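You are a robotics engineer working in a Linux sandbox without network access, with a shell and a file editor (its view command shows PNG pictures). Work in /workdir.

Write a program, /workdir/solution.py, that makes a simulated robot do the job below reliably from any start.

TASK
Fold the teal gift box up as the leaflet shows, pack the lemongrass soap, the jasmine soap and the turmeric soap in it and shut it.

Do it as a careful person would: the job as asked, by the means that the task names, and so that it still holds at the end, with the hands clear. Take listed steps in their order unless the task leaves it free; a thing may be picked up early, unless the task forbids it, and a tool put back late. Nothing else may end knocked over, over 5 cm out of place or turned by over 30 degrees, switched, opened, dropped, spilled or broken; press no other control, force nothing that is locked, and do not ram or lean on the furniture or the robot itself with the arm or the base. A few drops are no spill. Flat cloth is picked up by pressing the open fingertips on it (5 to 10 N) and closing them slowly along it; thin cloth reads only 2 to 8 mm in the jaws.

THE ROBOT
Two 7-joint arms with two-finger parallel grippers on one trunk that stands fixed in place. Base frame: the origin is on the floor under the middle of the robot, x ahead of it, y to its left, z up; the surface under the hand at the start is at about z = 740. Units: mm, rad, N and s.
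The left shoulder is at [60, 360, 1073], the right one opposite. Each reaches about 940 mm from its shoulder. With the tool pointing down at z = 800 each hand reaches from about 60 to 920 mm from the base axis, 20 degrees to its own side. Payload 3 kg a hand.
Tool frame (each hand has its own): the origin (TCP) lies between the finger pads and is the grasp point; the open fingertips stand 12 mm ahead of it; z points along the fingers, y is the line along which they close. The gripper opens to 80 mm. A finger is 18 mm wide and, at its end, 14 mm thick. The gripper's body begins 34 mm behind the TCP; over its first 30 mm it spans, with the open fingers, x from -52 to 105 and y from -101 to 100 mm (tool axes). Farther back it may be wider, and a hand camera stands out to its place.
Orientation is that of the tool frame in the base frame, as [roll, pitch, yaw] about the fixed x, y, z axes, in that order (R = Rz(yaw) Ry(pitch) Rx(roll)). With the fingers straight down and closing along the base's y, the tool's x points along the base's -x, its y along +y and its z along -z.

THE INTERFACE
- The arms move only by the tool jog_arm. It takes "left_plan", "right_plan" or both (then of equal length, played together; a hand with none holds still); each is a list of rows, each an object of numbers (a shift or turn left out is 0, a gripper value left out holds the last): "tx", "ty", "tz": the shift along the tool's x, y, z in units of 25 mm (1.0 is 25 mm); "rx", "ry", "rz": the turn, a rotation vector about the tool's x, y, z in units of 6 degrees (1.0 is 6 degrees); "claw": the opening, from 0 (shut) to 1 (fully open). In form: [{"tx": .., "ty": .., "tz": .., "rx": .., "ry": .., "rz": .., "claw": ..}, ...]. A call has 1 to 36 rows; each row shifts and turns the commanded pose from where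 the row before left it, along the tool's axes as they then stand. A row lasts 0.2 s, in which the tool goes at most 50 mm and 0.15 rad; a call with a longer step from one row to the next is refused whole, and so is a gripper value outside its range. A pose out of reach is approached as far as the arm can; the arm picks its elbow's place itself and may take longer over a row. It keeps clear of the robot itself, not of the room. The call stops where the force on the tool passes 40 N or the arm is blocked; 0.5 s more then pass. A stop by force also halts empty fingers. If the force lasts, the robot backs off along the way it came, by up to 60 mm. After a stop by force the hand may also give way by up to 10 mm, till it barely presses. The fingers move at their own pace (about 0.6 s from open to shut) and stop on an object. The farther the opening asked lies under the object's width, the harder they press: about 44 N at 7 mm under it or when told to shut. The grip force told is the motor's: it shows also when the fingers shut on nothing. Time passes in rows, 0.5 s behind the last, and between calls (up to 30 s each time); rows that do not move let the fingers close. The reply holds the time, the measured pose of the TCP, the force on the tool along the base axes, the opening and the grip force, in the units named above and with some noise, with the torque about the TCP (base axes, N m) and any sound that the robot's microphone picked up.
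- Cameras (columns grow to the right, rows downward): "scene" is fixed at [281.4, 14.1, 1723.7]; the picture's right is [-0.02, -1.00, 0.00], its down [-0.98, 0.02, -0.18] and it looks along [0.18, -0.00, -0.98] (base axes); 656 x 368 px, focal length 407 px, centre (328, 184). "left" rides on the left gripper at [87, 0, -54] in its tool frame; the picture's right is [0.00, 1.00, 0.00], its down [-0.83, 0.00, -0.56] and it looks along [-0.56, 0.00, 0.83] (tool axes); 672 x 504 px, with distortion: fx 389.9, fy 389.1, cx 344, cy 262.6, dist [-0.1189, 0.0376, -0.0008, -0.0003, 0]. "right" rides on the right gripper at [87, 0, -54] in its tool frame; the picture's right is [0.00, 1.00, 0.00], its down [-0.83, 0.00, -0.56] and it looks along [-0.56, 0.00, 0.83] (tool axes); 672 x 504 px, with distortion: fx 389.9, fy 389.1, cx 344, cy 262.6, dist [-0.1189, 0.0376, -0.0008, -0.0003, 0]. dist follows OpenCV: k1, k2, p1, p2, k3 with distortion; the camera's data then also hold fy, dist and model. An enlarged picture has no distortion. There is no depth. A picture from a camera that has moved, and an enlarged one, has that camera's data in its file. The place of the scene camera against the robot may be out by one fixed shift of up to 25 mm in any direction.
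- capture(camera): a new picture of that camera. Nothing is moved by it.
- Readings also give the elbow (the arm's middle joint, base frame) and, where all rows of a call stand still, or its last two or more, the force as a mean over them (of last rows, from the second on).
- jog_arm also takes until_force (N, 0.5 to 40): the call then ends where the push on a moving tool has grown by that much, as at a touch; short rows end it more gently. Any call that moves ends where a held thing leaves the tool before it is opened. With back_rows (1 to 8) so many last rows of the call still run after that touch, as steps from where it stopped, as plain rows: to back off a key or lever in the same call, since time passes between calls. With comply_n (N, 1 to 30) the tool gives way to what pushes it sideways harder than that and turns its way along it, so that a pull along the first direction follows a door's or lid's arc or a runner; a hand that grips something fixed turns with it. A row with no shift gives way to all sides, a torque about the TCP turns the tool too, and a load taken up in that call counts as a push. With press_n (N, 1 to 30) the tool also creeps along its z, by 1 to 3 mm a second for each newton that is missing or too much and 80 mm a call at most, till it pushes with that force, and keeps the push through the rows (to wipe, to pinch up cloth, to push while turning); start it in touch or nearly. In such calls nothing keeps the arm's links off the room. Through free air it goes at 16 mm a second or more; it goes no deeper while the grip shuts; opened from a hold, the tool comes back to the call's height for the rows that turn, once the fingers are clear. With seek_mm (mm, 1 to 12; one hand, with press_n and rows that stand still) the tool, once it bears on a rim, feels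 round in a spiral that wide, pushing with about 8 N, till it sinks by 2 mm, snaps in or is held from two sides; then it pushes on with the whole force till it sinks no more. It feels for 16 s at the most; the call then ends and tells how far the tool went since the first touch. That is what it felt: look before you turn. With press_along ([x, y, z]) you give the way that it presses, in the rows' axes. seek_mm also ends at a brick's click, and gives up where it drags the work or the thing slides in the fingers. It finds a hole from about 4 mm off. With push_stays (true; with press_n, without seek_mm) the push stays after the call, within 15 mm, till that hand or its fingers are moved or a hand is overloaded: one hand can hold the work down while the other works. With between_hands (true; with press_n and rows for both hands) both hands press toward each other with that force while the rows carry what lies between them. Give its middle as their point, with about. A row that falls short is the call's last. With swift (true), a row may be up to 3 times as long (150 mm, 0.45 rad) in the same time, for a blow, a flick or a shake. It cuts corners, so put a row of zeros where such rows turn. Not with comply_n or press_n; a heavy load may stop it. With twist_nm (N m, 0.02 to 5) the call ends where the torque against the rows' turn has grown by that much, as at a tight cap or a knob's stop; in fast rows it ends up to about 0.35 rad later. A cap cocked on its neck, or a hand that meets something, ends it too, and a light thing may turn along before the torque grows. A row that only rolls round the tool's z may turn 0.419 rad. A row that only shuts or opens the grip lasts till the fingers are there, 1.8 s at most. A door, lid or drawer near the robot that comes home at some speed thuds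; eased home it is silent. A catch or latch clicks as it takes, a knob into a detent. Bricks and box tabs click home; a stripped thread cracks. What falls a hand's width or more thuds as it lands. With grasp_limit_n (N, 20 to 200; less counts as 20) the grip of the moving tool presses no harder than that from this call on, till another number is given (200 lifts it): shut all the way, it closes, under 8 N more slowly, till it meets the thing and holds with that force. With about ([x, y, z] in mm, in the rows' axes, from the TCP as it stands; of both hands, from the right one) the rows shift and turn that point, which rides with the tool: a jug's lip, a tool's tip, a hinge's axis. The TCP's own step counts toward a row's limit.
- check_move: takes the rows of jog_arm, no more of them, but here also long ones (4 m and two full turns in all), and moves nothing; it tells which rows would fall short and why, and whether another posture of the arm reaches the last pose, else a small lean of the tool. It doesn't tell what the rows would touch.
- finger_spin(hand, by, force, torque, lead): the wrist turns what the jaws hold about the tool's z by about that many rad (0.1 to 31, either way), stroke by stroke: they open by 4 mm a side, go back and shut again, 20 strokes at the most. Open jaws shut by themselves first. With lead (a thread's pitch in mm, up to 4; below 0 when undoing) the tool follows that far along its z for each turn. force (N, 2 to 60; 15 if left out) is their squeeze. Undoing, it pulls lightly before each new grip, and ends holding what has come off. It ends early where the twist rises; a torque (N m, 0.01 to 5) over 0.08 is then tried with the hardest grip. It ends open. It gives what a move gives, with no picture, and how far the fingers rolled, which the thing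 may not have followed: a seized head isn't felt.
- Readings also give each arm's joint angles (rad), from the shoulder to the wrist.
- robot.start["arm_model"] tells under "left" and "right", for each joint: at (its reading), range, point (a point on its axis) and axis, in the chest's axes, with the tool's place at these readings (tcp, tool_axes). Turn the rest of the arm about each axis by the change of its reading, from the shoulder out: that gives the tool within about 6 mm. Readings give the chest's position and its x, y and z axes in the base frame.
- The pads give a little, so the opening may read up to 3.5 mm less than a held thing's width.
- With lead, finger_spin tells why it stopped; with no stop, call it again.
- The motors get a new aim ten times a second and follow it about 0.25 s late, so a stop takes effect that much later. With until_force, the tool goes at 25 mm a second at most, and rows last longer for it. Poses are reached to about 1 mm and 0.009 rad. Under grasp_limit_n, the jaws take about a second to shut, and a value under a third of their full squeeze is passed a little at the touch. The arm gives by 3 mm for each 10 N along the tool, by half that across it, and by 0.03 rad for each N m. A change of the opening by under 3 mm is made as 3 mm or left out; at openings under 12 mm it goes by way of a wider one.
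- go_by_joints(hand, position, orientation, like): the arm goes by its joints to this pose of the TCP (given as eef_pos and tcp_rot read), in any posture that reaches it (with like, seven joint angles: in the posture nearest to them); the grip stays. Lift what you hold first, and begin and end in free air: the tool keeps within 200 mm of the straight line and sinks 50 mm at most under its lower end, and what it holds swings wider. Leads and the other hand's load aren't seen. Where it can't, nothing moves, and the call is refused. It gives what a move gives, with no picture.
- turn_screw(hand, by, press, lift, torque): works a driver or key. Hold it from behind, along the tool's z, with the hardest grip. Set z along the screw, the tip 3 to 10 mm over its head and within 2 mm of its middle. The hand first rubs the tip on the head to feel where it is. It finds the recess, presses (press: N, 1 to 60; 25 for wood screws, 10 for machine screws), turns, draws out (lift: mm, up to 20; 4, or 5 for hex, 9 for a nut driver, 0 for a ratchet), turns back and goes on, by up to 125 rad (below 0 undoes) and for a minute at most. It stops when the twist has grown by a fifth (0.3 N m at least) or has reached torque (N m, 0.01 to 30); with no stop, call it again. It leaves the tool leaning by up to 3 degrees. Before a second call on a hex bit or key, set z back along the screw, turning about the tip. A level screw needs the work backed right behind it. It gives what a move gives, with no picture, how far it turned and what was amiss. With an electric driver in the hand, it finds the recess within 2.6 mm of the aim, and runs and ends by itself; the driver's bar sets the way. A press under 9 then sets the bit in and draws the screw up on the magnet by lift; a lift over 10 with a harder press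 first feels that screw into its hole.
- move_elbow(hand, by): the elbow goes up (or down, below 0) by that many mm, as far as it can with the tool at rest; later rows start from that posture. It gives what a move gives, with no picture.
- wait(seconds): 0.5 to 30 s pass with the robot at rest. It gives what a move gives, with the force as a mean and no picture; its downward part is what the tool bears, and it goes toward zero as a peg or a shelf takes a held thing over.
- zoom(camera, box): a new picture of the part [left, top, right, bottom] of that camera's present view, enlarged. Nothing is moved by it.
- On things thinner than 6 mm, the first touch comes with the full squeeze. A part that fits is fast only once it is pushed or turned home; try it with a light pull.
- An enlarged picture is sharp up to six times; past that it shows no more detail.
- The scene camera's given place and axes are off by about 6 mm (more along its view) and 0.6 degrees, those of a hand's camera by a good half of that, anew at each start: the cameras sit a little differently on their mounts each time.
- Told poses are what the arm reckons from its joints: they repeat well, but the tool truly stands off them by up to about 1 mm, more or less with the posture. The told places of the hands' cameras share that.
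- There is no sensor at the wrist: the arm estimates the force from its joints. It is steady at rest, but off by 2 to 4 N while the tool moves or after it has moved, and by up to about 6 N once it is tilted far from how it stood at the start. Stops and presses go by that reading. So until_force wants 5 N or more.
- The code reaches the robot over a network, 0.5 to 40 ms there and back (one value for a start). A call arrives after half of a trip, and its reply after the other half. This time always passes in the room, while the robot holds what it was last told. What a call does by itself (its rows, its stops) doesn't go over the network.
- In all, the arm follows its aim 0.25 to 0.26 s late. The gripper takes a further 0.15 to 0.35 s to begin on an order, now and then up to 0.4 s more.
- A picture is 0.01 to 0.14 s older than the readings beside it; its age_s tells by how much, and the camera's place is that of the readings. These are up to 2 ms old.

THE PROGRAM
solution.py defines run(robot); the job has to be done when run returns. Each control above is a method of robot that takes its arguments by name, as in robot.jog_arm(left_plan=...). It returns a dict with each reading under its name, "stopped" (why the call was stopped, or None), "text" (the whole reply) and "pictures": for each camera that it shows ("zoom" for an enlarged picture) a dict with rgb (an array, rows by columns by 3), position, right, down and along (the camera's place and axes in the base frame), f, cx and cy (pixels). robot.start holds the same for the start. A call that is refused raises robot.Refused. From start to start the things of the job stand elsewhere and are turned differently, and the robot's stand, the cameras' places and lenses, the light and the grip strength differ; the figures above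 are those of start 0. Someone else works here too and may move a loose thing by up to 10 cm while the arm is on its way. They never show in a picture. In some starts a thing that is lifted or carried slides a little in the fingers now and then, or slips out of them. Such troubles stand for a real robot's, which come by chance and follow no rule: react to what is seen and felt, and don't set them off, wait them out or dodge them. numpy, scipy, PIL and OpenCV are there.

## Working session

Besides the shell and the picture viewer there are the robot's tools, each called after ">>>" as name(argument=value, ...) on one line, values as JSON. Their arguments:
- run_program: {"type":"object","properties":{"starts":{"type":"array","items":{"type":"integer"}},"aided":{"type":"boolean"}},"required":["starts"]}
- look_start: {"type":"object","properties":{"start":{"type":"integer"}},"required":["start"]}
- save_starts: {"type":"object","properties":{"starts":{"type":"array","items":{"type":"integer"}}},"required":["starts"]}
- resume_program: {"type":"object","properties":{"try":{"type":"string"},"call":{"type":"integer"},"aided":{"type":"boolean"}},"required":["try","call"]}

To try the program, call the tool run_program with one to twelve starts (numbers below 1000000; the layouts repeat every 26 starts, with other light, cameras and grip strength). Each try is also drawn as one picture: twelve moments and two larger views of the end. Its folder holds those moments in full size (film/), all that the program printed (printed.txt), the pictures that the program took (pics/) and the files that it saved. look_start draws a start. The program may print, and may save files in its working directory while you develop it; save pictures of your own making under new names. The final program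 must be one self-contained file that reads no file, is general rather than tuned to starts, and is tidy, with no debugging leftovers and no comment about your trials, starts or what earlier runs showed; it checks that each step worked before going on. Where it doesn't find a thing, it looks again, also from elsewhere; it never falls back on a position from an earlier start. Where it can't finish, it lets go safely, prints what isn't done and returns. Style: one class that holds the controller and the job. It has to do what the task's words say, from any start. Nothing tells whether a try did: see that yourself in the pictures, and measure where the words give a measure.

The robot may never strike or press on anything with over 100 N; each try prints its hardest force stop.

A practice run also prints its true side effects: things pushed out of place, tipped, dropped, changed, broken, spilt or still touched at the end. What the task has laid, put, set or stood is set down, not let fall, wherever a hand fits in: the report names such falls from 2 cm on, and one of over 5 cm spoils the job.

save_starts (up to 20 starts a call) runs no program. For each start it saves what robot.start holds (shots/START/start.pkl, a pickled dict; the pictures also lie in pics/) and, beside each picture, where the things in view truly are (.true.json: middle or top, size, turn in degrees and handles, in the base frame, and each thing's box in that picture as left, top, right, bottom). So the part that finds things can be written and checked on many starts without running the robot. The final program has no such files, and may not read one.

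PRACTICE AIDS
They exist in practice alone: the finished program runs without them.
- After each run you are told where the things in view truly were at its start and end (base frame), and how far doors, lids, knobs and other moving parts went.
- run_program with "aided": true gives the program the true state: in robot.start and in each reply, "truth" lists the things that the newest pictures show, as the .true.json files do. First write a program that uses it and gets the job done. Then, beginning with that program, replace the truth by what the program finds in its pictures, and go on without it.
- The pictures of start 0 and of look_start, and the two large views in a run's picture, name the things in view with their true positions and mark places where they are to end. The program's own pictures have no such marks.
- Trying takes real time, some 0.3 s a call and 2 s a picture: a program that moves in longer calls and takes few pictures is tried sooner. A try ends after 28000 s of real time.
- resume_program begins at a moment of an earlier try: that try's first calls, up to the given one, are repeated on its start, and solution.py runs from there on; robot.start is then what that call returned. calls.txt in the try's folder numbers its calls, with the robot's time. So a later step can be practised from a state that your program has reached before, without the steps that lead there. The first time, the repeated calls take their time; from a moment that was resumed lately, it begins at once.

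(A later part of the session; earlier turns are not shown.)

>>> run_program(starts=[104,105,106,107,108,110,111,113], aided=true)

```text
start 104: the program ran to its end; ended at 1046 s after 470 calls; force stops 0; side effects: none; picture: runs/078_start104/film.png
truly, at the start (base frame, mm): teal gift box middle [400.0, 65.0, 741.0], turned -80.0 degrees; lemongrass soap middle [513.0, 276.0, 752.0], turned 161.0 degrees; teal gift box inside top [401.0, 65.0, 743.0], turned -80.0 degrees; jasmine soap middle [374.0, 290.0, 752.0], turned -78.0 degrees; turmeric soap middle [471.0, -196.0, 752.0], turned 174.0 degrees; teal gift box right back ear middle [498.0, -36.0, 741.0], turned to 0.0 degrees (shut 90.0, open 0.0); teal gift box right side middle [419.0, -49.0, 741.0], turned to 0.0 degrees (shut 90.0, open 0.0); teal gift box right lid wing middle [575.0, -13.0, 741.0], turned to 0.0 degrees (shut 90.0, open 0.0); teal gift box right front ear middle [338.0, -63.0, 741.0], turned to 0.0 degrees (shut 90.0, open 0.0); teal gift box back wall middle [480.0, 79.0, 741.0], turned to -0.0 degrees (shut 90.0, open 0.0); teal gift box lid middle [555.0, 91.0, 741.0], turned to -0.0 degrees (shut 90.0, open 0.0); teal gift box front wall middle [319.0, 52.0, 741.0], turned to -0.0 degrees (shut 90.0, open 0.0); teal gift box left back ear middle [460.0, 193.0, 741.0], turned to 0.0 degrees (shut 90.0, open 0.0); teal gift box left side middle [380.0, 180.0, 741.0], turned to 0.0 degrees (shut 90.0, open 0.0); teal gift box wall top middle [297.0, 48.0, 741.0], turned to -0.0 degrees (shut 90.0, open 0.0); teal gift box lid flap middle [625.0, 103.0, 741.0], turned to 0.0 degrees (shut 90.0, open 0.0)
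truly, at the end (base frame, mm): teal gift box middle [363.0, 3.0, 741.0], turned -93.0 degrees; teal gift box inside top [364.0, 3.0, 743.0], turned -93.0 degrees; teal gift box left lid wing middle [373.0, 93.0, 765.0], turned to 93.7 degrees (shut 90.0, open 0.0); teal gift box right lid wing middle [362.0, -89.0, 765.0], turned to 90.5 degrees (shut 90.0, open 0.0); teal gift box left side middle [368.0, 99.0, 761.0], turned to 89.3 degrees (shut 90.0, open 0.0); teal gift box right side middle [357.0, -94.0, 761.0], turned to 89.3 degrees (shut 90.0, open 0.0); teal gift box lid middle [370.0, 2.0, 779.0], turned to 94.7 degrees (shut 90.0, open 0.0); teal gift box back wall middle [425.0, -1.0, 761.0], turned to 86.9 degrees (shut 90.0, open 0.0); teal gift box wall top middle [304.0, 6.0, 781.0], turned to 87.2 degrees (shut 90.0, open 0.0); teal gift box lid flap middle [313.0, 6.0, 762.0], turned to 84.6 degrees (shut 90.0, open 0.0); teal gift box inner wall middle [308.0, 6.0, 762.0], turned to 91.8 degrees (shut 90.0, open 0.0); teal gift box front wall middle [301.0, 6.0, 761.0], turned to 89.2 degrees (shut 90.0, open 0.0); leaflet middle [799.0, 125.0, 873.0], turned -77.0 degrees
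truly, parts that move: teal gift box right back ear turns from 90 (shut) to 0 (open) degrees: 0 at the start, -39.3 to 145.8 on the way, 89.2 at the end; teal gift box right side turns from 90 (shut) to 0 (open) degrees: 0 at the start, 0 to 149 on the way, 89.3 at the end; teal gift box right lid wing turns from 90 (shut) to 0 (open) degrees: 0 at the start, 0 to 157.4 on the way, 90.5 at the end; teal gift box right front ear turns from 90 (shut) to 0 (open) degrees: 0 at the start, -39.3 to 144.8 on the way, 89.5 at the end; teal gift box back wall turns from 90 (shut) to 0 (open) degrees: -0 at the start, -0.1 to 90.7 on the way, 86.9 at the end; teal gift box lid turns from 90 (shut) to 0 (open) degrees: -0 at the start, -0.1 to 94.7 on the way, 94.7 at the end; teal gift box front wall turns from 90 (shut) to 0 (open) degrees: -0 at the start, -0 to 90.6 on the way, 89.2 at the end; teal gift box left back ear turns from 90 (shut) to 0 (open) degrees: 0 at the start, -33.9 to 145.3 on the way, 89.2 at the end
The box is folded, packed and shut.
470 calls RBE89 RS89 RW90 RFE90 BW87 LID95 FW89 LBE89 LS89 WT87 FL85 LW94 LFE90 IW92

start 105: the program ran to its end; ended at 1228 s after 545 calls; force stops 0; side effects: none; picture: runs/078_start105/film.png
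truly, at the start (base frame, mm): teal gift box middle [489.0, -67.0, 741.0], turned -78.0 degrees; lemongrass soap middle [382.0, 108.0, 752.0], turned -171.0 degrees; teal gift box inside top [491.0, -67.0, 743.0], turned -78.0 degrees; jasmine soap middle [631.0, 248.0, 752.0], turned 22.0 degrees; turmeric soap middle [620.0, -338.0, 752.0], turned 160.0 degrees; teal gift box left lid wing middle [624.0, 70.0, 741.0], turned to 0.0 degrees (shut 90.0, open 0.0); teal gift box right back ear middle [592.0, -164.0, 741.0], turned to 0.0 degrees (shut 90.0, open 0.0); teal gift box right side middle [513.0, -181.0, 741.0], turned to 0.0 degrees (shut 90.0, open 0.0); teal gift box left back ear middle [544.0, 63.0, 741.0], turned to 0.0 degrees (shut 90.0, open 0.0); teal gift box right front ear middle [432.0, -197.0, 741.0], turned to 0.0 degrees (shut 90.0, open 0.0); teal gift box right lid wing middle [667.0, -138.0, 741.0], turned to 0.0 degrees (shut 90.0, open 0.0); teal gift box left side middle [466.0, 47.0, 741.0], turned to 0.0 degrees (shut 90.0, open 0.0); teal gift box back wall middle [569.0, -50.0, 741.0], turned to -0.0 degrees (shut 90.0, open 0.0); teal gift box lid middle [643.0, -35.0, 741.0], turned to -0.0 degrees (shut 90.0, open 0.0); teal gift box lid flap middle [713.0, -20.0, 741.0], turned to 0.0 degrees (shut 90.0, open 0.0); teal gift box left front ear middle [385.0, 30.0, 741.0], turned to 0.0 degrees (shut 90.0, open 0.0)
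truly, at the end (base frame, mm): teal gift box middle [422.0, 1.0, 741.0], turned -94.0 degrees; teal gift box inside top [423.0, 1.0, 743.0], turned -94.0 degrees; teal gift box left lid wing middle [433.0, 91.0, 765.0], turned to 92.8 degrees (shut 90.0, open 0.0); teal gift box right lid wing middle [420.0, -91.0, 765.0], turned to 89.8 degrees (shut 90.0, open 0.0); teal gift box left side middle [429.0, 97.0, 761.0], turned to 89.3 degrees (shut 90.0, open 0.0); teal gift box right side middle [414.0, -96.0, 761.0], turned to 89.3 degrees (shut 90.0, open 0.0); teal gift box right back ear middle [474.0, -78.0, 761.0], turned to 89.3 degrees (shut 90.0, open 0.0); teal gift box lid middle [429.0, 0.0, 779.0], turned to 94.7 degrees (shut 90.0, open 0.0); teal gift box back wall middle [484.0, -4.0, 761.0], turned to 86.9 degrees (shut 90.0, open 0.0); teal gift box wall top middle [363.0, 5.0, 781.0], turned to 87.6 degrees (shut 90.0, open 0.0); teal gift box lid flap middle [371.0, 5.0, 762.0], turned to 84.6 degrees (shut 90.0, open 0.0); teal gift box inner wall middle [367.0, 5.0, 762.0], turned to 91.3 degrees (shut 90.0, open 0.0); teal gift box front wall middle [360.0, 5.0, 761.0], turned to 89.2 degrees (shut 90.0, open 0.0); leaflet middle [864.0, -98.0, 873.0], turned -96.0 degrees
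truly, parts that move: teal gift box left lid wing turns from 90 (shut) to 0 (open) degrees: 0 at the start, 0 to 158.1 on the way, 92.8 at the end; teal gift box right back ear turns from 90 (shut) to 0 (open) degrees: 0 at the start, -30.4 to 146.1 on the way, 89.3 at the end; teal gift box right side turns from 90 (shut) to 0 (open) degrees: 0 at the start, 0 to 147 on the way, 89.3 at the end; teal gift box left back ear turns from 90 (shut) to 0 (open) degrees: 0 at the start, -33.1 to 145.9 on the way, 89.3 at the end; teal gift box right front ear turns from 90 (shut) to 0 (open) degrees: 0 at the start, -30.4 to 145.3 on the way, 89.5 at the end; teal gift box right lid wing turns from 90 (shut) to 0 (open) degrees: 0 at the start, 0 to 156.4 on the way, 89.8 at the end; teal gift box left side turns from 90 (shut) to 0 (open) degrees: 0 at the start, 0 to 147.6 on the way, 89.3 at the end; teal gift box back wall turns from 90 (shut) to 0 (open) degrees: -0 at the start, -0.2 to 90.7 on the way, 86.9 at the end
The box is folded, packed and shut.
545 calls LW93 RBE89 RS89 LBE89 RFE90 RW90 LS89 BW87 LID95 FL85 LFE90 FW89 WT88 IW91

start 106: the program ran to its end; ended at 1291 s after 589 calls; force stops 0; side effects: none; picture: runs/078_start106/film.png
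truly, at the start (base frame, mm): teal gift box middle [455.0, -158.0, 741.0], turned -93.0 degrees; lemongrass soap middle [378.0, 214.0, 752.0], turned -130.0 degrees; teal gift box inside top [457.0, -158.0, 743.0], turned -93.0 degrees; jasmine soap middle [608.0, 71.0, 752.0], turned -171.0 degrees; turmeric soap middle [564.0, -378.0, 752.0], turned 135.0 degrees; teal gift box right back ear middle [529.0, -278.0, 741.0], turned to 0.0 degrees (shut 90.0, open 0.0); teal gift box right side middle [449.0, -274.0, 741.0], turned to 0.0 degrees (shut 90.0, open 0.0); teal gift box right lid wing middle [609.0, -273.0, 741.0], turned to 0.0 degrees (shut 90.0, open 0.0); teal gift box back wall middle [536.0, -163.0, 741.0], turned to -0.0 degrees (shut 90.0, open 0.0); teal gift box left side middle [461.0, -42.0, 741.0], turned to 0.0 degrees (shut 90.0, open 0.0); teal gift box right front ear middle [366.0, -269.0, 741.0], turned to 0.0 degrees (shut 90.0, open 0.0); teal gift box left back ear middle [542.0, -47.0, 741.0], turned to 0.0 degrees (shut 90.0, open 0.0); teal gift box lid middle [612.0, -167.0, 741.0], turned to -0.0 degrees (shut 90.0, open 0.0); teal gift box left front ear middle [379.0, -38.0, 741.0], turned to 0.0 degrees (shut 90.0, open 0.0); teal gift box front wall middle [374.0, -154.0, 741.0], turned to -0.0 degrees (shut 90.0, open 0.0); teal gift box left lid wing middle [620.0, -61.0, 741.0], turned to 0.0 degrees (shut 90.0, open 0.0)
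truly, at the end (base frame, mm): teal gift box middle [346.0, 2.0, 741.0], turned -93.0 degrees; teal gift box inside top [348.0, 2.0, 743.0], turned -93.0 degrees; teal gift box left lid wing middle [356.0, 92.0, 765.0], turned to 94.5 degrees (shut 90.0, open 0.0); teal gift box right lid wing middle [346.0, -91.0, 765.0], turned to 89.9 degrees (shut 90.0, open 0.0); teal gift box left side middle [352.0, 98.0, 761.0], turned to 89.6 degrees (shut 90.0, open 0.0); teal gift box right side middle [340.0, -95.0, 761.0], turned to 89.7 degrees (shut 90.0, open 0.0); teal gift box lid middle [353.0, 1.0, 779.0], turned to 94.5 degrees (shut 90.0, open 0.0); teal gift box back wall middle [409.0, -2.0, 761.0], turned to 86.8 degrees (shut 90.0, open 0.0); teal gift box wall top middle [288.0, 5.0, 781.0], turned to 86.4 degrees (shut 90.0, open 0.0); teal gift box lid flap middle [296.0, 5.0, 763.0], turned to 84.8 degrees (shut 90.0, open 0.0); teal gift box inner wall middle [292.0, 5.0, 762.0], turned to 92.5 degrees (shut 90.0, open 0.0); teal gift box front wall middle [284.0, 5.0, 761.0], turned to 89.2 degrees (shut 90.0, open 0.0); leaflet middle [806.0, -95.0, 873.0], turned -76.0 degrees
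truly, parts that move: teal gift box right back ear turns from 90 (shut) to 0 (open) degrees: 0 at the start, -44.5 to 146.1 on the way, 89.3 at the end; teal gift box right side turns from 90 (shut) to 0 (open) degrees: 0 at the start, 0 to 150.4 on the way, 89.7 at the end; teal gift box right lid wing turns from 90 (shut) to 0 (open) degrees: 0 at the start, 0 to 157.8 on the way, 89.9 at the end; teal gift box back wall turns from 90 (shut) to 0 (open) degrees: -0 at the start, -0 to 90.7 on the way, 86.8 at the end; teal gift box left side turns from 90 (shut) to 0 (open) degrees: 0 at the start, 0 to 149.5 on the way, 89.6 at the end; teal gift box right front ear turns from 90 (shut) to 0 (open) degrees: 0 at the start, -44.6 to 145.4 on the way, 89.5 at the end; teal gift box left back ear turns from 90 (shut) to 0 (open) degrees: 0 at the start, -41.2 to 145.8 on the way, 89.2 at the end; teal gift box lid turns from 90 (shut) to 0 (open) degrees: -0 at the start, -1.5 to 94.5 on the way, 94.5 at the end
Trying again: a soap has slipped or met something
The box is folded, packed and shut.
589 calls RBE89 RS90 RW90 BW87 LS90 RFE90 LBE89 LID94 LFE90 FW89 LW94 FL85 WT86 IW92

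start 107: the program ran to its end; ended at 1104 s after 494 calls; force stops 0; side effects: none; picture: runs/078_start107/film.png
truly, at the start (base frame, mm): teal gift box middle [385.0, -37.0, 741.0], turned -106.0 degrees; lemongrass soap middle [389.0, 320.0, 752.0], turned -123.0 degrees; teal gift box inside top [387.0, -37.0, 743.0], turned -106.0 degrees; jasmine soap middle [547.0, 276.0, 752.0], turned 37.0 degrees; turmeric soap middle [344.0, -287.0, 752.0], turned 143.0 degrees; teal gift box right lid wing middle [510.0, -182.0, 741.0], turned to 0.0 degrees (shut 90.0, open 0.0); teal gift box lid flap middle [605.0, -98.0, 741.0], turned to 0.0 degrees (shut 90.0, open 0.0); teal gift box lid middle [536.0, -79.0, 741.0], turned to -0.0 degrees (shut 90.0, open 0.0); teal gift box right back ear middle [431.0, -170.0, 741.0], turned to 0.0 degrees (shut 90.0, open 0.0); teal gift box left back ear middle [494.0, 53.0, 741.0], turned to 0.0 degrees (shut 90.0, open 0.0); teal gift box left side middle [416.0, 75.0, 741.0], turned to 0.0 degrees (shut 90.0, open 0.0); teal gift box back wall middle [463.0, -58.0, 741.0], turned to -0.0 degrees (shut 90.0, open 0.0); leaflet middle [799.0, 70.0, 873.0], turned -90.0 degrees; teal gift box left lid wing middle [567.0, 23.0, 741.0], turned to 0.0 degrees (shut 90.0, open 0.0); teal gift box left front ear middle [337.0, 97.0, 741.0], turned to 0.0 degrees (shut 90.0, open 0.0); teal gift box right side middle [354.0, -148.0, 741.0], turned to 0.0 degrees (shut 90.0, open 0.0)
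truly, at the end (base frame, mm): teal gift box middle [350.0, 3.0, 741.0], turned -94.0 degrees; teal gift box inside top [352.0, 2.0, 743.0], turned -94.0 degrees; teal gift box left lid wing middle [362.0, 93.0, 764.0], turned to 93.1 degrees (shut 90.0, open 0.0); teal gift box right lid wing middle [349.0, -89.0, 764.0], turned to 90.3 degrees (shut 90.0, open 0.0); teal gift box left side middle [357.0, 99.0, 761.0], turned to 89.4 degrees (shut 90.0, open 0.0); teal gift box right side middle [343.0, -94.0, 761.0], turned to 89.5 degrees (shut 90.0, open 0.0); teal gift box lid middle [357.0, 2.0, 779.0], turned to 95.0 degrees (shut 90.0, open 0.0); teal gift box back wall middle [413.0, -2.0, 761.0], turned to 86.9 degrees (shut 90.0, open 0.0); teal gift box wall top middle [292.0, 7.0, 781.0], turned to 87.8 degrees (shut 90.0, open 0.0); teal gift box lid flap middle [300.0, 6.0, 761.0], turned to 84.3 degrees (shut 90.0, open 0.0); teal gift box inner wall middle [296.0, 7.0, 762.0], turned to 91.2 degrees (shut 90.0, open 0.0); teal gift box front wall middle [289.0, 7.0, 761.0], turned to 89.2 degrees (shut 90.0, open 0.0); leaflet middle [799.0, 70.0, 873.0], turned -90.0 degrees
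truly, parts that move: teal gift box right lid wing turns from 90 (shut) to 0 (open) degrees: 0 at the start, 0 to 160.4 on the way, 90.3 at the end; teal gift box lid flap turns from 90 (shut) to 0 (open) degrees: 0 at the start, 0 to 106.1 on the way, 84.3 at the end; teal gift box lid turns from 90 (shut) to 0 (open) degrees: -0 at the start, -0.2 to 95 on the way, 95 at the end; teal gift box right back ear turns from 90 (shut) to 0 (open) degrees: 0 at the start, -43.2 to 145.3 on the way, 89.2 at the end; teal gift box left back ear turns from 90 (shut) to 0 (open) degrees: 0 at the start, -37.4 to 145.3 on the way, 89.2 at the end; teal gift box left side turns from 90 (shut) to 0 (open) degrees: 0 at the start, 0 to 148.6 on the way, 89.4 at the end; teal gift box back wall turns from 90 (shut) to 0 (open) degrees: -0 at the start, -0.1 to 90.6 on the way, 86.9 at the end; teal gift box left lid wing turns from 90 (shut) to 0 (open) degrees: 0 at the start, 0 to 158.7 on the way, 93.1 at the end
The box is folded, packed and shut.
494 calls RW90 FL84 LID95 RBE89 LBE89 LS89 BW87 LW93 LFE90 RS90 FW89 WT88 IW91 RFE90

start 108: the program ran to its end; ended at 1109 s after 496 calls; force stops 0; side effects: none; picture: runs/078_start108/film.png
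truly, at the start (base frame, mm): teal gift box middle [491.0, -46.0, 741.0], turned -41.0 degrees; lemongrass soap middle [496.0, 284.0, 752.0], turned -173.0 degrees; teal gift box inside top [492.0, -45.0, 743.0], turned -41.0 degrees; jasmine soap middle [633.0, 313.0, 752.0], turned -93.0 degrees; turmeric soap middle [558.0, -288.0, 752.0], turned 55.0 degrees; teal gift box right side middle [579.0, -122.0, 741.0], turned to 0.0 degrees (shut 90.0, open 0.0); teal gift box left lid wing middle [515.0, 144.0, 741.0], turned to 0.0 degrees (shut 90.0, open 0.0); teal gift box right front ear middle [525.0, -184.0, 741.0], turned to 0.0 degrees (shut 90.0, open 0.0); teal gift box right back ear middle [632.0, -61.0, 741.0], turned to 0.0 degrees (shut 90.0, open 0.0); teal gift box left back ear middle [456.0, 91.0, 741.0], turned to 0.0 degrees (shut 90.0, open 0.0); leaflet middle [894.0, -121.0, 873.0], turned -89.0 degrees; teal gift box right lid wing middle [676.0, 5.0, 741.0], turned to 0.0 degrees (shut 90.0, open 0.0); teal gift box left side middle [403.0, 30.0, 741.0], turned to 0.0 degrees (shut 90.0, open 0.0); teal gift box lid flap middle [641.0, 127.0, 741.0], turned to 0.0 degrees (shut 90.0, open 0.0); teal gift box lid middle [594.0, 73.0, 741.0], turned to -0.0 degrees (shut 90.0, open 0.0); teal gift box front wall middle [438.0, -107.0, 741.0], turned to -0.0 degrees (shut 90.0, open 0.0)
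truly, at the end (base frame, mm): teal gift box middle [446.0, 3.0, 741.0], turned -93.0 degrees; teal gift box inside top [448.0, 3.0, 743.0], turned -93.0 degrees; teal gift box left lid wing middle [456.0, 94.0, 764.0], turned to 90.2 degrees (shut 90.0, open 0.0); teal gift box right lid wing middle [447.0, -89.0, 764.0], turned to 90.3 degrees (shut 90.0, open 0.0); teal gift box left side middle [451.0, 99.0, 761.0], turned to 89.3 degrees (shut 90.0, open 0.0); teal gift box right side middle [442.0, -94.0, 761.0], turned to 89.3 degrees (shut 90.0, open 0.0); teal gift box lid middle [454.0, 2.0, 779.0], turned to 94.8 degrees (shut 90.0, open 0.0); teal gift box back wall middle [509.0, 0.0, 761.0], turned to 86.9 degrees (shut 90.0, open 0.0); teal gift box wall top middle [388.0, 5.0, 781.0], turned to 86.1 degrees (shut 90.0, open 0.0); teal gift box lid flap middle [396.0, 5.0, 762.0], turned to 84.5 degrees (shut 90.0, open 0.0); teal gift box inner wall middle [392.0, 5.0, 762.0], turned to 92.9 degrees (shut 90.0, open 0.0); teal gift box front wall middle [385.0, 6.0, 761.0], turned to 89.2 degrees (shut 90.0, open 0.0); leaflet middle [894.0, -121.0, 873.0], turned -89.0 degrees
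truly, parts that move: teal gift box right side turns from 90 (shut) to 0 (open) degrees: 0 at the start, 0 to 147.8 on the way, 89.3 at the end; teal gift box left lid wing turns from 90 (shut) to 0 (open) degrees: 0 at the start, 0 to 154 on the way, 90.2 at the end; teal gift box right front ear turns from 90 (shut) to 0 (open) degrees: 0 at the start, -34.1 to 145.4 on the way, 89.5 at the end; teal gift box right back ear turns from 90 (shut) to 0 (open) degrees: 0 at the start, -34.1 to 145 on the way, 89.5 at the end; teal gift box left back ear turns from 90 (shut) to 0 (open) degrees: 0 at the start, -27.9 to 145.5 on the way, 89.5 at the end; teal gift box right lid wing turns from 90 (shut) to 0 (open) degrees: 0 at the start, 0 to 155.2 on the way, 90.3 at the end; teal gift box left side turns from 90 (shut) to 0 (open) degrees: 0 at the start, 0 to 146.3 on the way, 89.3 at the end; teal gift box lid flap turns from 90 (shut) to 0 (open) degrees: 0 at the start, 0 to 102.8 on the way, 84.5 at the end
Trying again: the jasmine soap is not in the fingers
The box is folded, packed and shut.
496 calls RS89 LW90 RFE90 RBE90 LBE90 RW90 LS89 FL84 LID95 FW89 WT86 IW93 BW87 LFE90

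start 110: the program ran to its end; ended at 1179 s after 529 calls; force stops 0; side effects: none; picture: runs/078_start110/film.png
truly, at the start (base frame, mm): teal gift box middle [446.0, 114.0, 741.0], turned -137.0 degrees; lemongrass soap middle [296.0, 347.0, 752.0], turned -95.0 degrees; teal gift box inside top [447.0, 113.0, 743.0], turned -137.0 degrees; jasmine soap middle [401.0, 323.0, 752.0], turned 118.0 degrees; turmeric soap middle [407.0, -227.0, 752.0], turned 160.0 degrees; teal gift box right lid wing middle [476.0, -75.0, 741.0], turned to 0.0 degrees (shut 90.0, open 0.0); teal gift box lid flap middle [601.0, -54.0, 741.0], turned to 0.0 degrees (shut 90.0, open 0.0); teal gift box lid middle [553.0, -2.0, 741.0], turned to -0.0 degrees (shut 90.0, open 0.0); teal gift box right back ear middle [416.0, -24.0, 741.0], turned to 0.0 degrees (shut 90.0, open 0.0); teal gift box left front ear middle [475.0, 253.0, 741.0], turned to 0.0 degrees (shut 90.0, open 0.0); teal gift box back wall middle [501.0, 54.0, 741.0], turned to -0.0 degrees (shut 90.0, open 0.0); teal gift box left lid wing middle [632.0, 69.0, 741.0], turned to 0.0 degrees (shut 90.0, open 0.0); leaflet middle [796.0, 58.0, 873.0], turned -92.0 degrees; teal gift box inner wall middle [360.0, 207.0, 741.0], turned to 0.0 degrees (shut 90.0, open 0.0); teal gift box right side middle [361.0, 35.0, 741.0], turned to 0.0 degrees (shut 90.0, open 0.0); teal gift box wall top middle [375.0, 191.0, 741.0], turned to -0.0 degrees (shut 90.0, open 0.0)
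truly, at the end (base frame, mm): teal gift box middle [347.0, 2.0, 741.0], turned -93.0 degrees; teal gift box inside top [349.0, 2.0, 743.0], turned -93.0 degrees; teal gift box left lid wing middle [358.0, 93.0, 764.0], turned to 92.6 degrees (shut 90.0, open 0.0); teal gift box right lid wing middle [347.0, -90.0, 764.0], turned to 90.0 degrees (shut 90.0, open 0.0); teal gift box left side middle [353.0, 98.0, 761.0], turned to 90.0 degrees (shut 90.0, open 0.0); teal gift box right side middle [342.0, -95.0, 761.0], turned to 89.9 degrees (shut 90.0, open 0.0); teal gift box lid middle [354.0, 1.0, 778.0], turned to 95.3 degrees (shut 90.0, open 0.0); teal gift box back wall middle [410.0, -2.0, 761.0], turned to 86.9 degrees (shut 90.0, open 0.0); teal gift box wall top middle [289.0, 5.0, 781.0], turned to 88.1 degrees (shut 90.0, open 0.0); teal gift box lid flap middle [297.0, 5.0, 761.0], turned to 84.0 degrees (shut 90.0, open 0.0); teal gift box inner wall middle [293.0, 5.0, 762.0], turned to 90.9 degrees (shut 90.0, open 0.0); teal gift box front wall middle [286.0, 5.0, 761.0], turned to 89.2 degrees (shut 90.0, open 0.0); leaflet middle [796.0, 58.0, 873.0], turned -92.0 degrees
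truly, parts that move: teal gift box right lid wing turns from 90 (shut) to 0 (open) degrees: 0 at the start, 0 to 160.2 on the way, 90 at the end; teal gift box lid flap turns from 90 (shut) to 0 (open) degrees: 0 at the start, 0 to 104.6 on the way, 84 at the end; teal gift box lid turns from 90 (shut) to 0 (open) degrees: -0 at the start, -0.1 to 95.3 on the way, 95.3 at the end; teal gift box right back ear turns from 90 (shut) to 0 (open) degrees: 0 at the start, -44.9 to 145.4 on the way, 89.3 at the end; teal gift box left front ear turns from 90 (shut) to 0 (open) degrees: 0 at the start, -50 to 145.6 on the way, 89.5 at the end; teal gift box back wall turns from 90 (shut) to 0 (open) degrees: -0 at the start, -0.1 to 90.7 on the way, 86.9 at the end; teal gift box left lid wing turns from 90 (shut) to 0 (open) degrees: 0 at the start, 0 to 157.8 on the way, 92.6 at the end; teal gift box inner wall turns from 90 (shut) to 0 (open) degrees: 0 at the start, -1.1 to 109.8 on the way, 90.9 at the end
Trying again: the jasmine soap is not in the fingers
The box is folded, packed and shut.
529 calls RW90 FL84 LID95 RBE89 LFE90 BW87 LW93 IW91 RS90 WT88 LS90 LBE89 FW89 RFE90

start 111: the program ran to its end; ended at 1366 s after 606 calls; force stops 1, the hardest at 40 N; side effects: none; picture: runs/078_start111/film.png
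truly, at the start (base frame, mm): teal gift box middle [489.0, -127.0, 741.0], turned 34.0 degrees; lemongrass soap middle [544.0, 174.0, 752.0], turned -31.0 degrees; teal gift box inside top [488.0, -126.0, 743.0], turned 34.0 degrees; jasmine soap middle [325.0, 148.0, 752.0], turned 38.0 degrees; turmeric soap middle [449.0, -439.0, 752.0], turned -73.0 degrees; teal gift box left front ear middle [440.0, -261.0, 741.0], turned to 0.0 degrees (shut 90.0, open 0.0); teal gift box left side middle [393.0, -193.0, 741.0], turned to 0.0 degrees (shut 90.0, open 0.0); teal gift box inner wall middle [561.0, -232.0, 741.0], turned to 0.0 degrees (shut 90.0, open 0.0); teal gift box wall top middle [548.0, -213.0, 741.0], turned to -0.0 degrees (shut 90.0, open 0.0); teal gift box front wall middle [535.0, -194.0, 741.0], turned to -0.0 degrees (shut 90.0, open 0.0); teal gift box left back ear middle [348.0, -126.0, 741.0], turned to 0.0 degrees (shut 90.0, open 0.0); teal gift box right lid wing middle [486.0, 65.0, 741.0], turned to 0.0 degrees (shut 90.0, open 0.0); teal gift box right back ear middle [539.0, 5.0, 741.0], turned to 0.0 degrees (shut 90.0, open 0.0); teal gift box back wall middle [443.0, -60.0, 741.0], turned to -0.0 degrees (shut 90.0, open 0.0); teal gift box right front ear middle [631.0, -130.0, 741.0], turned to 0.0 degrees (shut 90.0, open 0.0); teal gift box right side middle [585.0, -62.0, 741.0], turned to 0.0 degrees (shut 90.0, open 0.0)
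truly, at the end (base frame, mm): teal gift box middle [367.0, 4.0, 741.0], turned -94.0 degrees; teal gift box inside top [368.0, 3.0, 743.0], turned -94.0 degrees; teal gift box left lid wing middle [379.0, 94.0, 765.0], turned to 93.6 degrees (shut 90.0, open 0.0); teal gift box right lid wing middle [364.0, -89.0, 765.0], turned to 90.0 degrees (shut 90.0, open 0.0); teal gift box left side middle [374.0, 100.0, 761.0], turned to 89.3 degrees (shut 90.0, open 0.0); teal gift box right side middle [359.0, -93.0, 761.0], turned to 89.3 degrees (shut 90.0, open 0.0); teal gift box right back ear middle [419.0, -75.0, 761.0], turned to 89.2 degrees (shut 90.0, open 0.0); teal gift box lid middle [374.0, 3.0, 779.0], turned to 94.6 degrees (shut 90.0, open 0.0); teal gift box back wall middle [429.0, -1.0, 761.0], turned to 86.9 degrees (shut 90.0, open 0.0); teal gift box wall top middle [308.0, 8.0, 781.0], turned to 87.9 degrees (shut 90.0, open 0.0); teal gift box lid flap middle [316.0, 8.0, 762.0], turned to 84.7 degrees (shut 90.0, open 0.0); teal gift box inner wall middle [312.0, 8.0, 762.0], turned to 91.0 degrees (shut 90.0, open 0.0); teal gift box front wall middle [305.0, 8.0, 761.0], turned to 89.2 degrees (shut 90.0, open 0.0); leaflet middle [802.0, -151.0, 873.0], turned -105.0 degrees
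truly, parts that move: teal gift box left front ear turns from 90 (shut) to 0 (open) degrees: 0 at the start, -37 to 145.5 on the way, 89.5 at the end; teal gift box left side turns from 90 (shut) to 0 (open) degrees: 0 at the start, 0 to 148.5 on the way, 89.3 at the end; teal gift box inner wall turns from 90 (shut) to 0 (open) degrees: 0 at the start, -1.2 to 110.3 on the way, 91 at the end; teal gift box wall top turns from 90 (shut) to 0 (open) degrees: -0 at the start, -0 to 98.3 on the way, 87.9 at the end; teal gift box front wall turns from 90 (shut) to 0 (open) degrees: -0 at the start, -0 to 90.6 on the way, 89.2 at the end; teal gift box left back ear turns from 90 (shut) to 0 (open) degrees: 0 at the start, -37 to 145.4 on the way, 89.2 at the end; teal gift box right lid wing turns from 90 (shut) to 0 (open) degrees: 0 at the start, 0 to 161.2 on the way, 90 at the end; teal gift box right back ear turns from 90 (shut) to 0 (open) degrees: 0 at the start, -38.5 to 145.5 on the way, 89.2 at the end
Trying again: stopped in row 9 (right hand): the force on the tool passed its limit at 40 N (the readings are from after the stop); the commanded pose is now the measured one
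Trying again: a soap has slipped or met something
The box is folded, packed and shut.
605 calls LFE90 LS89 IW91 WT88 FW89 LBE89 RW90 RBE89 BW87 RFE90 RS89 LID95 LW94 FL85

start 113: the program ran to its end; ended at 1303 s after 600 calls; force stops 1, the hardest at 40 N; side effects: none; picture: runs/078_start113/film.png
truly, at the start (base frame, mm): teal gift box middle [592.0, 47.0, 741.0], turned -66.0 degrees; lemongrass soap middle [552.0, 245.0, 752.0], turned 109.0 degrees; teal gift box inside top [593.0, 47.0, 743.0], turned -66.0 degrees; jasmine soap middle [662.0, 285.0, 752.0], turned -22.0 degrees; turmeric soap middle [599.0, -249.0, 752.0], turned 34.0 degrees; teal gift box right front ear middle [563.0, -93.0, 741.0], turned to 0.0 degrees (shut 90.0, open 0.0); teal gift box right side middle [639.0, -60.0, 741.0], turned to 0.0 degrees (shut 90.0, open 0.0); teal gift box left side middle [545.0, 153.0, 741.0], turned to 0.0 degrees (shut 90.0, open 0.0); teal gift box left front ear middle [469.0, 119.0, 741.0], turned to 0.0 degrees (shut 90.0, open 0.0); teal gift box left back ear middle [618.0, 185.0, 741.0], turned to 0.0 degrees (shut 90.0, open 0.0); teal gift box right back ear middle [712.0, -27.0, 741.0], turned to 0.0 degrees (shut 90.0, open 0.0); teal gift box front wall middle [517.0, 14.0, 741.0], turned to -0.0 degrees (shut 90.0, open 0.0); teal gift box wall top middle [496.0, 5.0, 741.0], turned to -0.0 degrees (shut 90.0, open 0.0); teal gift box inner wall middle [476.0, -5.0, 741.0], turned to 0.0 degrees (shut 90.0, open 0.0); teal gift box left lid wing middle [695.0, 208.0, 741.0], turned to 0.0 degrees (shut 90.0, open 0.0); teal gift box right lid wing middle [781.0, 14.0, 741.0], turned to 0.0 degrees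 (shut 90.0, open 0.0)
truly, at the end (base frame, mm): teal gift box middle [480.0, 4.0, 741.0], turned -94.0 degrees; teal gift box inside top [481.0, 4.0, 743.0], turned -94.0 degrees; teal gift box left lid wing middle [491.0, 96.0, 765.0], turned to 90.7 degrees (shut 90.0, open 0.0); teal gift box right lid wing middle [478.0, -88.0, 765.0], turned to 90.3 degrees (shut 90.0, open 0.0); teal gift box left side middle [487.0, 101.0, 761.0], turned to 89.3 degrees (shut 90.0, open 0.0); teal gift box right side middle [473.0, -92.0, 761.0], turned to 89.3 degrees (shut 90.0, open 0.0); teal gift box right back ear middle [533.0, -74.0, 761.0], turned to 89.3 degrees (shut 90.0, open 0.0); teal gift box lid middle [487.0, 4.0, 779.0], turned to 94.5 degrees (shut 90.0, open 0.0); teal gift box back wall middle [542.0, 0.0, 761.0], turned to 86.8 degrees (shut 90.0, open 0.0); teal gift box wall top middle [421.0, 9.0, 781.0], turned to 87.4 degrees (shut 90.0, open 0.0); teal gift box lid flap middle [430.0, 8.0, 763.0], turned to 84.8 degrees (shut 90.0, open 0.0); teal gift box inner wall middle [425.0, 8.0, 762.0], turned to 91.5 degrees (shut 90.0, open 0.0); teal gift box front wall middle [418.0, 9.0, 761.0], turned to 89.2 degrees (shut 90.0, open 0.0)
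truly, parts that move: teal gift box right front ear turns from 90 (shut) to 0 (open) degrees: 0 at the start, -29.2 to 145.6 on the way, 89.5 at the end; teal gift box right side turns from 90 (shut) to 0 (open) degrees: 0 at the start, 0 to 146.7 on the way, 89.3 at the end; teal gift box left side turns from 90 (shut) to 0 (open) degrees: 0 at the start, 0 to 146.3 on the way, 89.3 at the end; teal gift box left front ear turns from 90 (shut) to 0 (open) degrees: 0 at the start, -27.9 to 145.8 on the way, 89.5 at the end; teal gift box left back ear turns from 90 (shut) to 0 (open) degrees: 0 at the start, -27.9 to 145.6 on the way, 89.3 at the end; teal gift box right back ear turns from 90 (shut) to 0 (open) degrees: 0 at the start, -29.2 to 145.2 on the way, 89.3 at the end; teal gift box front wall turns from 90 (shut) to 0 (open) degrees: -0 at the start, -0 to 90.7 on the way, 89.2 at the end; teal gift box wall top turns from 90 (shut) to 0 (open) degrees: -0 at the start, -0 to 98.2 on the way, 87.4 at the end
Trying again: stopped in row 13 (right hand): the force on the tool passed its limit at 40 N (the readings are from after the stop); the commanded pose is now the measured one
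Trying again: a soap has slipped or met something
The box is folded, packed and shut.
599 calls RFE90 RS89 LS89 LFE90 LBE89 RBE89 FW89 WT87 IW92 LW91 RW90 BW87 LID94 FL85
```

```bash
cd /workdir; for s in 106 108 110 111 113; do echo "--- $s"; grep -n -B14 "LET GO" runs/078_start$s/log.txt | grep -v "let_go\|stand_b\|set_elbow\|ascent\|approach\| fit " | cut -c1-190 | tail -14; done
```

```text
--- 106
479-479 1064s grasp:788<place_soap:1172 R[29.8 -126.2 269.8]a-45 F[-1 -1 2] w80/0 s3y399 err[-0.8 0.1 0.1] 
482-   soap turmeric [482] False 
483-483 1069s grasp:791<place_soap:1172 R[212.0 -380.9 169.6]a-45 F[-1 -1 1] w80/0 s-3y348 err[-0.7 0.3 -0.1] 
484-   soap turmeric [484] True [564.1 -379.0 45.5] err[0.1 -1.0 0.5] z12
485-485 1072s grasp:802<place_soap:1172 R[212.1 -380.8 44.9]a-45 F[-2 -0 0] w80/0 s-8y315 err[-0.7 0.3 -0.1] 
486-486 1074s grasp:803<place_soap:1172 R[212.3 -380.7 12.9]a-45 F[-0 0 2] w80/0 s-8y314 err[-0.7 0.3 -0.1] 
487-487 1076s grasp:804<place_soap:1172 R[212.2 -380.8 12.9]a-45 F[-0 0 2] w68/25 s-8y314 err[-0.7 0.3 -0.1] 
488-488 1080s carry:811<place_soap:1185 R[77.9 -243.2 44.5]a-79 F[-0 0 0] w6/0 s-6y269 err[-0.8 0.1 0.1]  !! ['stopped in row 13 (right hand): the held thing left the tool; the commanded pos
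491:   LET GO
--- 108
364-360 844s grasp:788<place_soap:1172 L[29.9 123.0 270.5]a87 F[1 1 -0] w80/0 s-0y340 err[-0.2 0.2 -0.0] 
367-   soap jasmine [363] True [633.6 313.1 177.6] err[0.6 0.1 0.6] z12
368-364 850s grasp:802<place_soap:1172 L[181.4 312.5 44.9]a87 F[1 0 -0] w80/0 s-4y320 err[-0.2 0.2 -0.0] 
369-365 852s grasp:803<place_soap:1172 L[180.7 311.9 13.6]a87 F[0 2 1] w80/0 s-4y319 err[-0.2 0.2 -0.0] 
370-366 855s grasp:804<place_soap:1172 L[180.7 311.9 13.5]a87 F[0 2 1] w0/22 s-4y319 err[-0.2 0.2 -0.0] 
373:   LET GO
--- 110
392-387 895s grasp:788<place_soap:1172 L[32.0 124.3 269.6]a119 F[2 3 0] w80/0 s-3y378 err[-0.1 -0.5 -0.0] 
395-   soap jasmine [390] True [402.1 323.0 28.5] err[1.1 -0.0 0.5] z12
396-391 900s grasp:802<place_soap:1172 L[56.2 322.6 44.7]a119 F[2 -0 1] w80/0 s-1y334 err[-0.1 -0.5 -0.0] 
397-392 903s grasp:803<place_soap:1172 L[56.0 322.3 13.3]a119 F[1 1 2] w80/0 s-0y330 err[-0.1 -0.5 -0.0] 
398-393 905s grasp:804<place_soap:1172 L[56.1 322.2 13.3]a119 F[1 1 1] w0/20 s-0y330 err[-0.1 -0.5 -0.0] 
401:   LET GO
--- 111
216-=== 4 fold the left front ear (call 227)
220-232 504s land:242<hold:970 R[0.8 -63.6 3.8]a-90 F[0 -3 13] w50/0 s45y449 err[0.7 -0.6 0.1] 
223-235 514s fold_ear:1039<crease:1144 L[-25.9 74.1 21.3]a146 F[-3 4 0] w2/30 s48y454 err[0.9 -0.6 0.1] LFE146 LS91
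224-236 521s fold_ear:1040<crease:1144 L[-25.7 74.0 21.3]a146 F[-2 4 0] w2/30 s48y454 R[0.9 -64.0 3.9]a-90 F[0 -4 14] w50/0 s45y449 err[0.6 -0.5 0.2] 
225-237 523s fold_ear:1041<crease:1144 L[-61.0 56.7 21.6]a87 F[-0 1 0] w30/0 s52y453 err[1.0 -0.6 0.1] LFE86 LS88 !! ['stopped in row 9 (right hand): the force on the tool passed its limit a
228:   LET GO
--
440-439 1022s grasp:788<place_soap:1172 L[28.7 124.8 270.2]a149 F[0 2 -2] w80/0 s-3y364 err[0.1 -0.6 0.0] 
443-   soap lemongrass [442] True [501.3 279.8 58.2] err[0.3 -0.2 -0.8] z12
444-443 1027s grasp:802<place_soap:1172 L[131.5 279.3 44.8]a148 F[1 1 0] w80/0 s-1y323 err[0.1 -0.6 0.0] 
445-444 1030s grasp:803<place_soap:1172 L[131.6 279.8 13.5]a148 F[1 2 0] w80/0 s-1y318 err[0.1 -0.6 0.0] 
446-445 1032s grasp:804<place_soap:1172 L[131.7 279.6 13.5]a148 F[2 2 1] w67/30 s-1y318 err[0.1 -0.6 0.0] 
447-446 1035s carry:811<place_soap:1185 L[58.2 218.7 45.9]a104 F[1 0 0] w0/23 s1y319 err[0.1 -0.6 0.0]  !! ['stopped in row 11 (left hand): the held thing left the tool; the commanded pose i
450:   LET GO
--- 113
344-349 773s land:242<lift_edge:985 R[167.5 -142.1 0.6]a-181 F[-2 -2 3] w0/16 s34y401 err[0.9 0.6 -0.0] 
345-350 775s lift_edge:988<fold_up:1016 R[168.1 -136.5 0.6]a-181 F[-5 -10 5] w0/16 s34y397 err[0.6 1.0 -0.1] 
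346-351 778s lift_edge:997<fold_up:1016 R[169.4 -132.9 15.6]a-181 F[2 -11 -4] w0/16 s34y395 err[-0.1 1.1 -0.4] t2 RW13
347-352 780s fold_up:1017<fold_wing:1118 R[167.9 -141.4 1.3]a-181 F[-1 0 -1] w0/16 s36y412 err[-0.1 0.4 -0.2] RW-0
348-353 782s fold_up:1018<fold_wing:1118 R[170.1 -123.6 21.4]a-181 F[-1 0 -2] w1/2 s35y401 err[-1.0 -0.0 -0.5] RW14 !! ['stopped in row 13 (right hand): the force on the tool passed its limi
351:   LET GO
--
436-433 986s grasp:788<place_soap:1172 L[27.7 126.4 270.0]a108 F[0 -2 0] w80/0 s-0y330 err[0.4 0.4 0.2] 
439-   soap lemongrass [436] True [531.2 280.1 18.7] err[0.2 1.1 -0.3] z12
440-437 991s grasp:802<place_soap:1172 L[41.3 278.4 44.9]a108 F[0 -2 2] w80/0 s-2y317 err[0.4 0.4 0.2] 
441-438 993s grasp:803<place_soap:1172 L[41.8 278.3 13.4]a108 F[0 -3 1] w80/0 s-2y313 err[0.4 0.4 0.2] 
442-439 995s grasp:804<place_soap:1172 L[41.7 278.4 13.3]a109 F[0 -2 0] w67/25 s-2y313 err[0.4 0.4 0.2] 
443-440 998s carry:811<place_soap:1185 L[35.4 207.5 44.9]a91 F[0 -3 1] w0/19 s0y301 err[0.4 0.4 0.2]  !! ['stopped in row 8 (left hand): the held thing left the tool; the commanded pose is n
446:   LET GO
```

View /workdir/runs/078_start111/film.png

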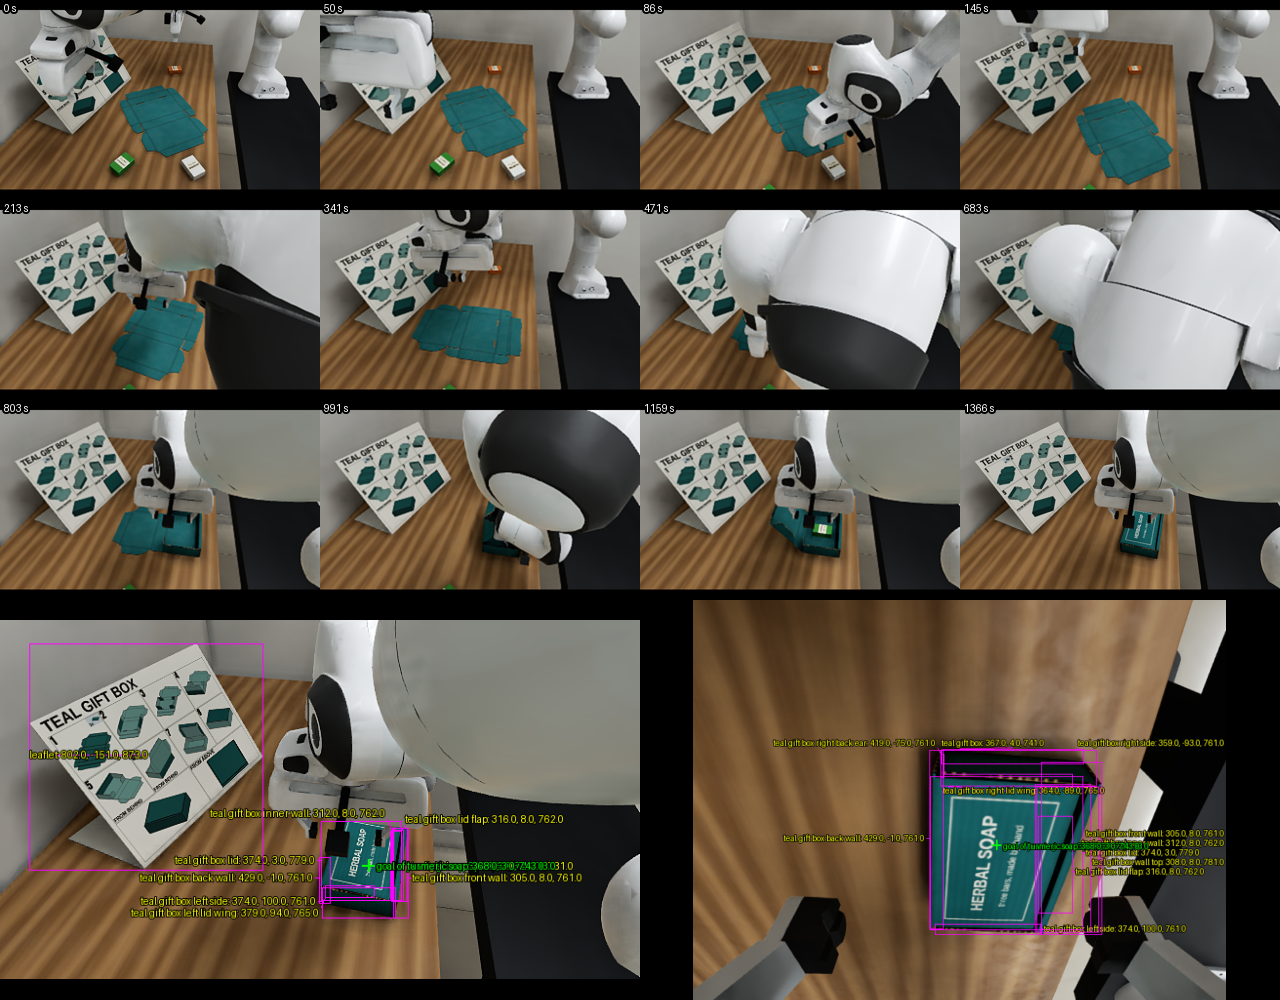

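```bash
cd /workdir; for r in runs/075_* runs/078_*; do echo "$r: $(awk '/=== 8/,/=== 10/' $r/log.txt | grep 'lift_edge:99[57]' | sed -e 's/.*fold_up:[0-9]* //' -e 's/ w0[^]]*\]/ /' | tr '\n' '|')"; done | cut -c1-230; echo; awk '/=== 9/,/=== 10/' runs/078_start104/log.txt | grep "fold_up\|land" | cut -c1-170; grep -A3 "^237 " runs/078_start111/log.txt | cut -c1-420; sed -n '/def fold_up/,/def fold_side/p' src/job.py | tail -8
```

```text
runs/075_start57: 
runs/075_start60: L[168.5 131.6 15.7]a180 F[2 8 -2]  LW28|R[169.0 -131.2 14.7]a-181 F[2 -12 -3]  t2 RW15|R[169.2 -130.8 15.3]a-181 F[1 -8 -2]  RW28|
runs/075_start67: L[169.0 130.8 17.0]a180 F[1 8 -4]  LW30|R[167.7 -131.3 15.9]a-181 F[2 -6 -2]  RW29|
runs/075_start75: L[168.5 130.9 16.1]a180 F[3 6 -1]  LW29|R[169.2 -129.6 16.0]a-180 F[1 -4 -2]  RW32|
runs/078_start104: L[168.9 132.6 16.5]a180 F[3 8 -0]  LW30|R[168.8 -132.1 15.8]a-181 F[2 -7 -2]  RW29|
runs/078_start105: L[169.1 133.1 14.6]a180 F[6 11 -1]  t2 LW15 RW2|R[169.5 -132.9 15.7]a-180 F[-0 -8 -4]  t2 RW15|R[168.9 -132.9 14.7]a-180 F[1 -10 -2]  t1 RW17|
runs/078_start106: L[168.4 131.0 16.1]a180 F[2 9 -1]  LW29|R[168.6 -130.7 16.2]a-180 F[-1 -9 0]  RW30|
runs/078_start107: L[168.5 132.4 15.9]a180 F[-0 10 -2]  LW30|R[169.3 -131.4 17.0]a-180 F[-1 -6 -2]  RW30|
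runs/078_start108: L[169.2 133.7 14.7]a181 F[3 11 -2]  t2 LW15 RW2|L[169.2 133.9 15.5]a180 F[2 10 -3]  t2 LW15|R[169.2 -133.2 16.1]a-181 F[2 -10 -2]  t2 RW15|
runs/078_start110: L[168.5 132.0 16.0]a180 F[3 10 -2]  LW28|R[168.9 -132.1 16.4]a-180 F[-0 -8 -1]  RW30|
runs/078_start111: L[169.2 132.0 16.1]a180 F[0 9 -0]  LW30|R[168.8 -131.5 15.9]a-181 F[3 -8 -1]  RW29|
runs/078_start113: L[169.1 133.1 15.1]a180 F[3 7 -1]  t2 LW14 RW2|L[169.4 133.6 15.0]a180 F[3 8 -0]  t2 LW12|R[169.4 -132.9 15.6]a-181 F[2 -11 -4]  t2 RW13|

292 643s land:242<hold:970 L[128.7 56.6 3.9]a90 F[-3 3 19] w60/0 s42y427 err[0.7 -0.5 -0.1] 
295 651s land:242<lift_edge:985 R[167.8 -142.4 0.5]a-180 F[-1 -0 4] w0/19 s27y398 err[0.7 -0.5 -0.1] 
296 653s lift_edge:988<fold_up:1016 R[167.9 -135.8 0.5]a-181 F[-2 -6 4] w0/20 s27y394 err[0.7 -0.5 -0.1] 
297 656s lift_edge:997<fold_up:1016 R[168.8 -132.1 15.8]a-181 F[2 -7 -2] w0/20 s27y392 err[0.3 -0.0 -0.5] RW29
298 657s fold_up:1017<fold_wing:1118 R[167.4 -141.2 1.8]a-180 F[1 1 1] w0/19 s28y407 err[0.3 -0.0 -0.4] RW9
299 664s fold_up:1018<fold_wing:1118 R[168.6 -84.5 11.1]a-180 F[-0 1 6] w0/20 s29y378 err[-0.2 0.3 -0.6] RW157
300 672s fold_up:1019<fold_wing:1118 L[129.2 56.9 3.9]a90 F[-2 3 18] w60/0 s42y426 R[168.5 -84.5 10.8]a-180 F[0 1 5] w0/20 s29y378 err[-0.2 0.3 -0.6] 
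301 675s fold_up:1020<fold_wing:1118 R[167.6 -129.9 59.7]a-180 F[1 0 0] w0/19 s27y407 err[-0.2 0.3 -0.6] RW94
237 523s fold_ear:1041<crease:1144 L[-61.0 56.7 21.6]a87 F[-0 1 0] w30/0 s52y453 err[1.0 -0.6 0.1] LFE86 LS88 !! ['stopped in row 9 (right hand): the force on the tool passed its limit at 40 N (the readings are from after the stop); the commanded pose is now the measured one'] STOP stopped in row 9 (right hand): the force on the tool passed its limit at 40 N (the readings are from after the
238 528s let_go:320<crease:1144 L[-60.8 56.8 180.5]a87 F[-0 -0 -1] w80/0 s52y497 err[0.6 -0.6 0.1] 
239 534s let_go:320<crease:1144 R[0.5 -63.3 178.6]a-90 F[0 -0 0] w80/0 s46y492 err[0.3 -0.9 0.1] 
   LET GO

        table, shift = self.lift_edge(hand, step, width, range(4, 41, 4) if self.angle[name] < 10 else ())
        self.go(hand, step(width + 5, max(table + 2, self.pose(hand)[2] - 4)), step(width + 5, table + 1.5), STILL)
        self.go(hand, *map(behind, np.arange(15, final, 6)), behind(final), STILL, STILL)
        self.pause(seconds)
        self.go(hand, *map(behind, np.arange(final, 90, -12)), step(max(16, width * ray(final / 2)[0]), grab + 2, 8), step(24, 60, 15))

    def fold_side(self, hand):
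```

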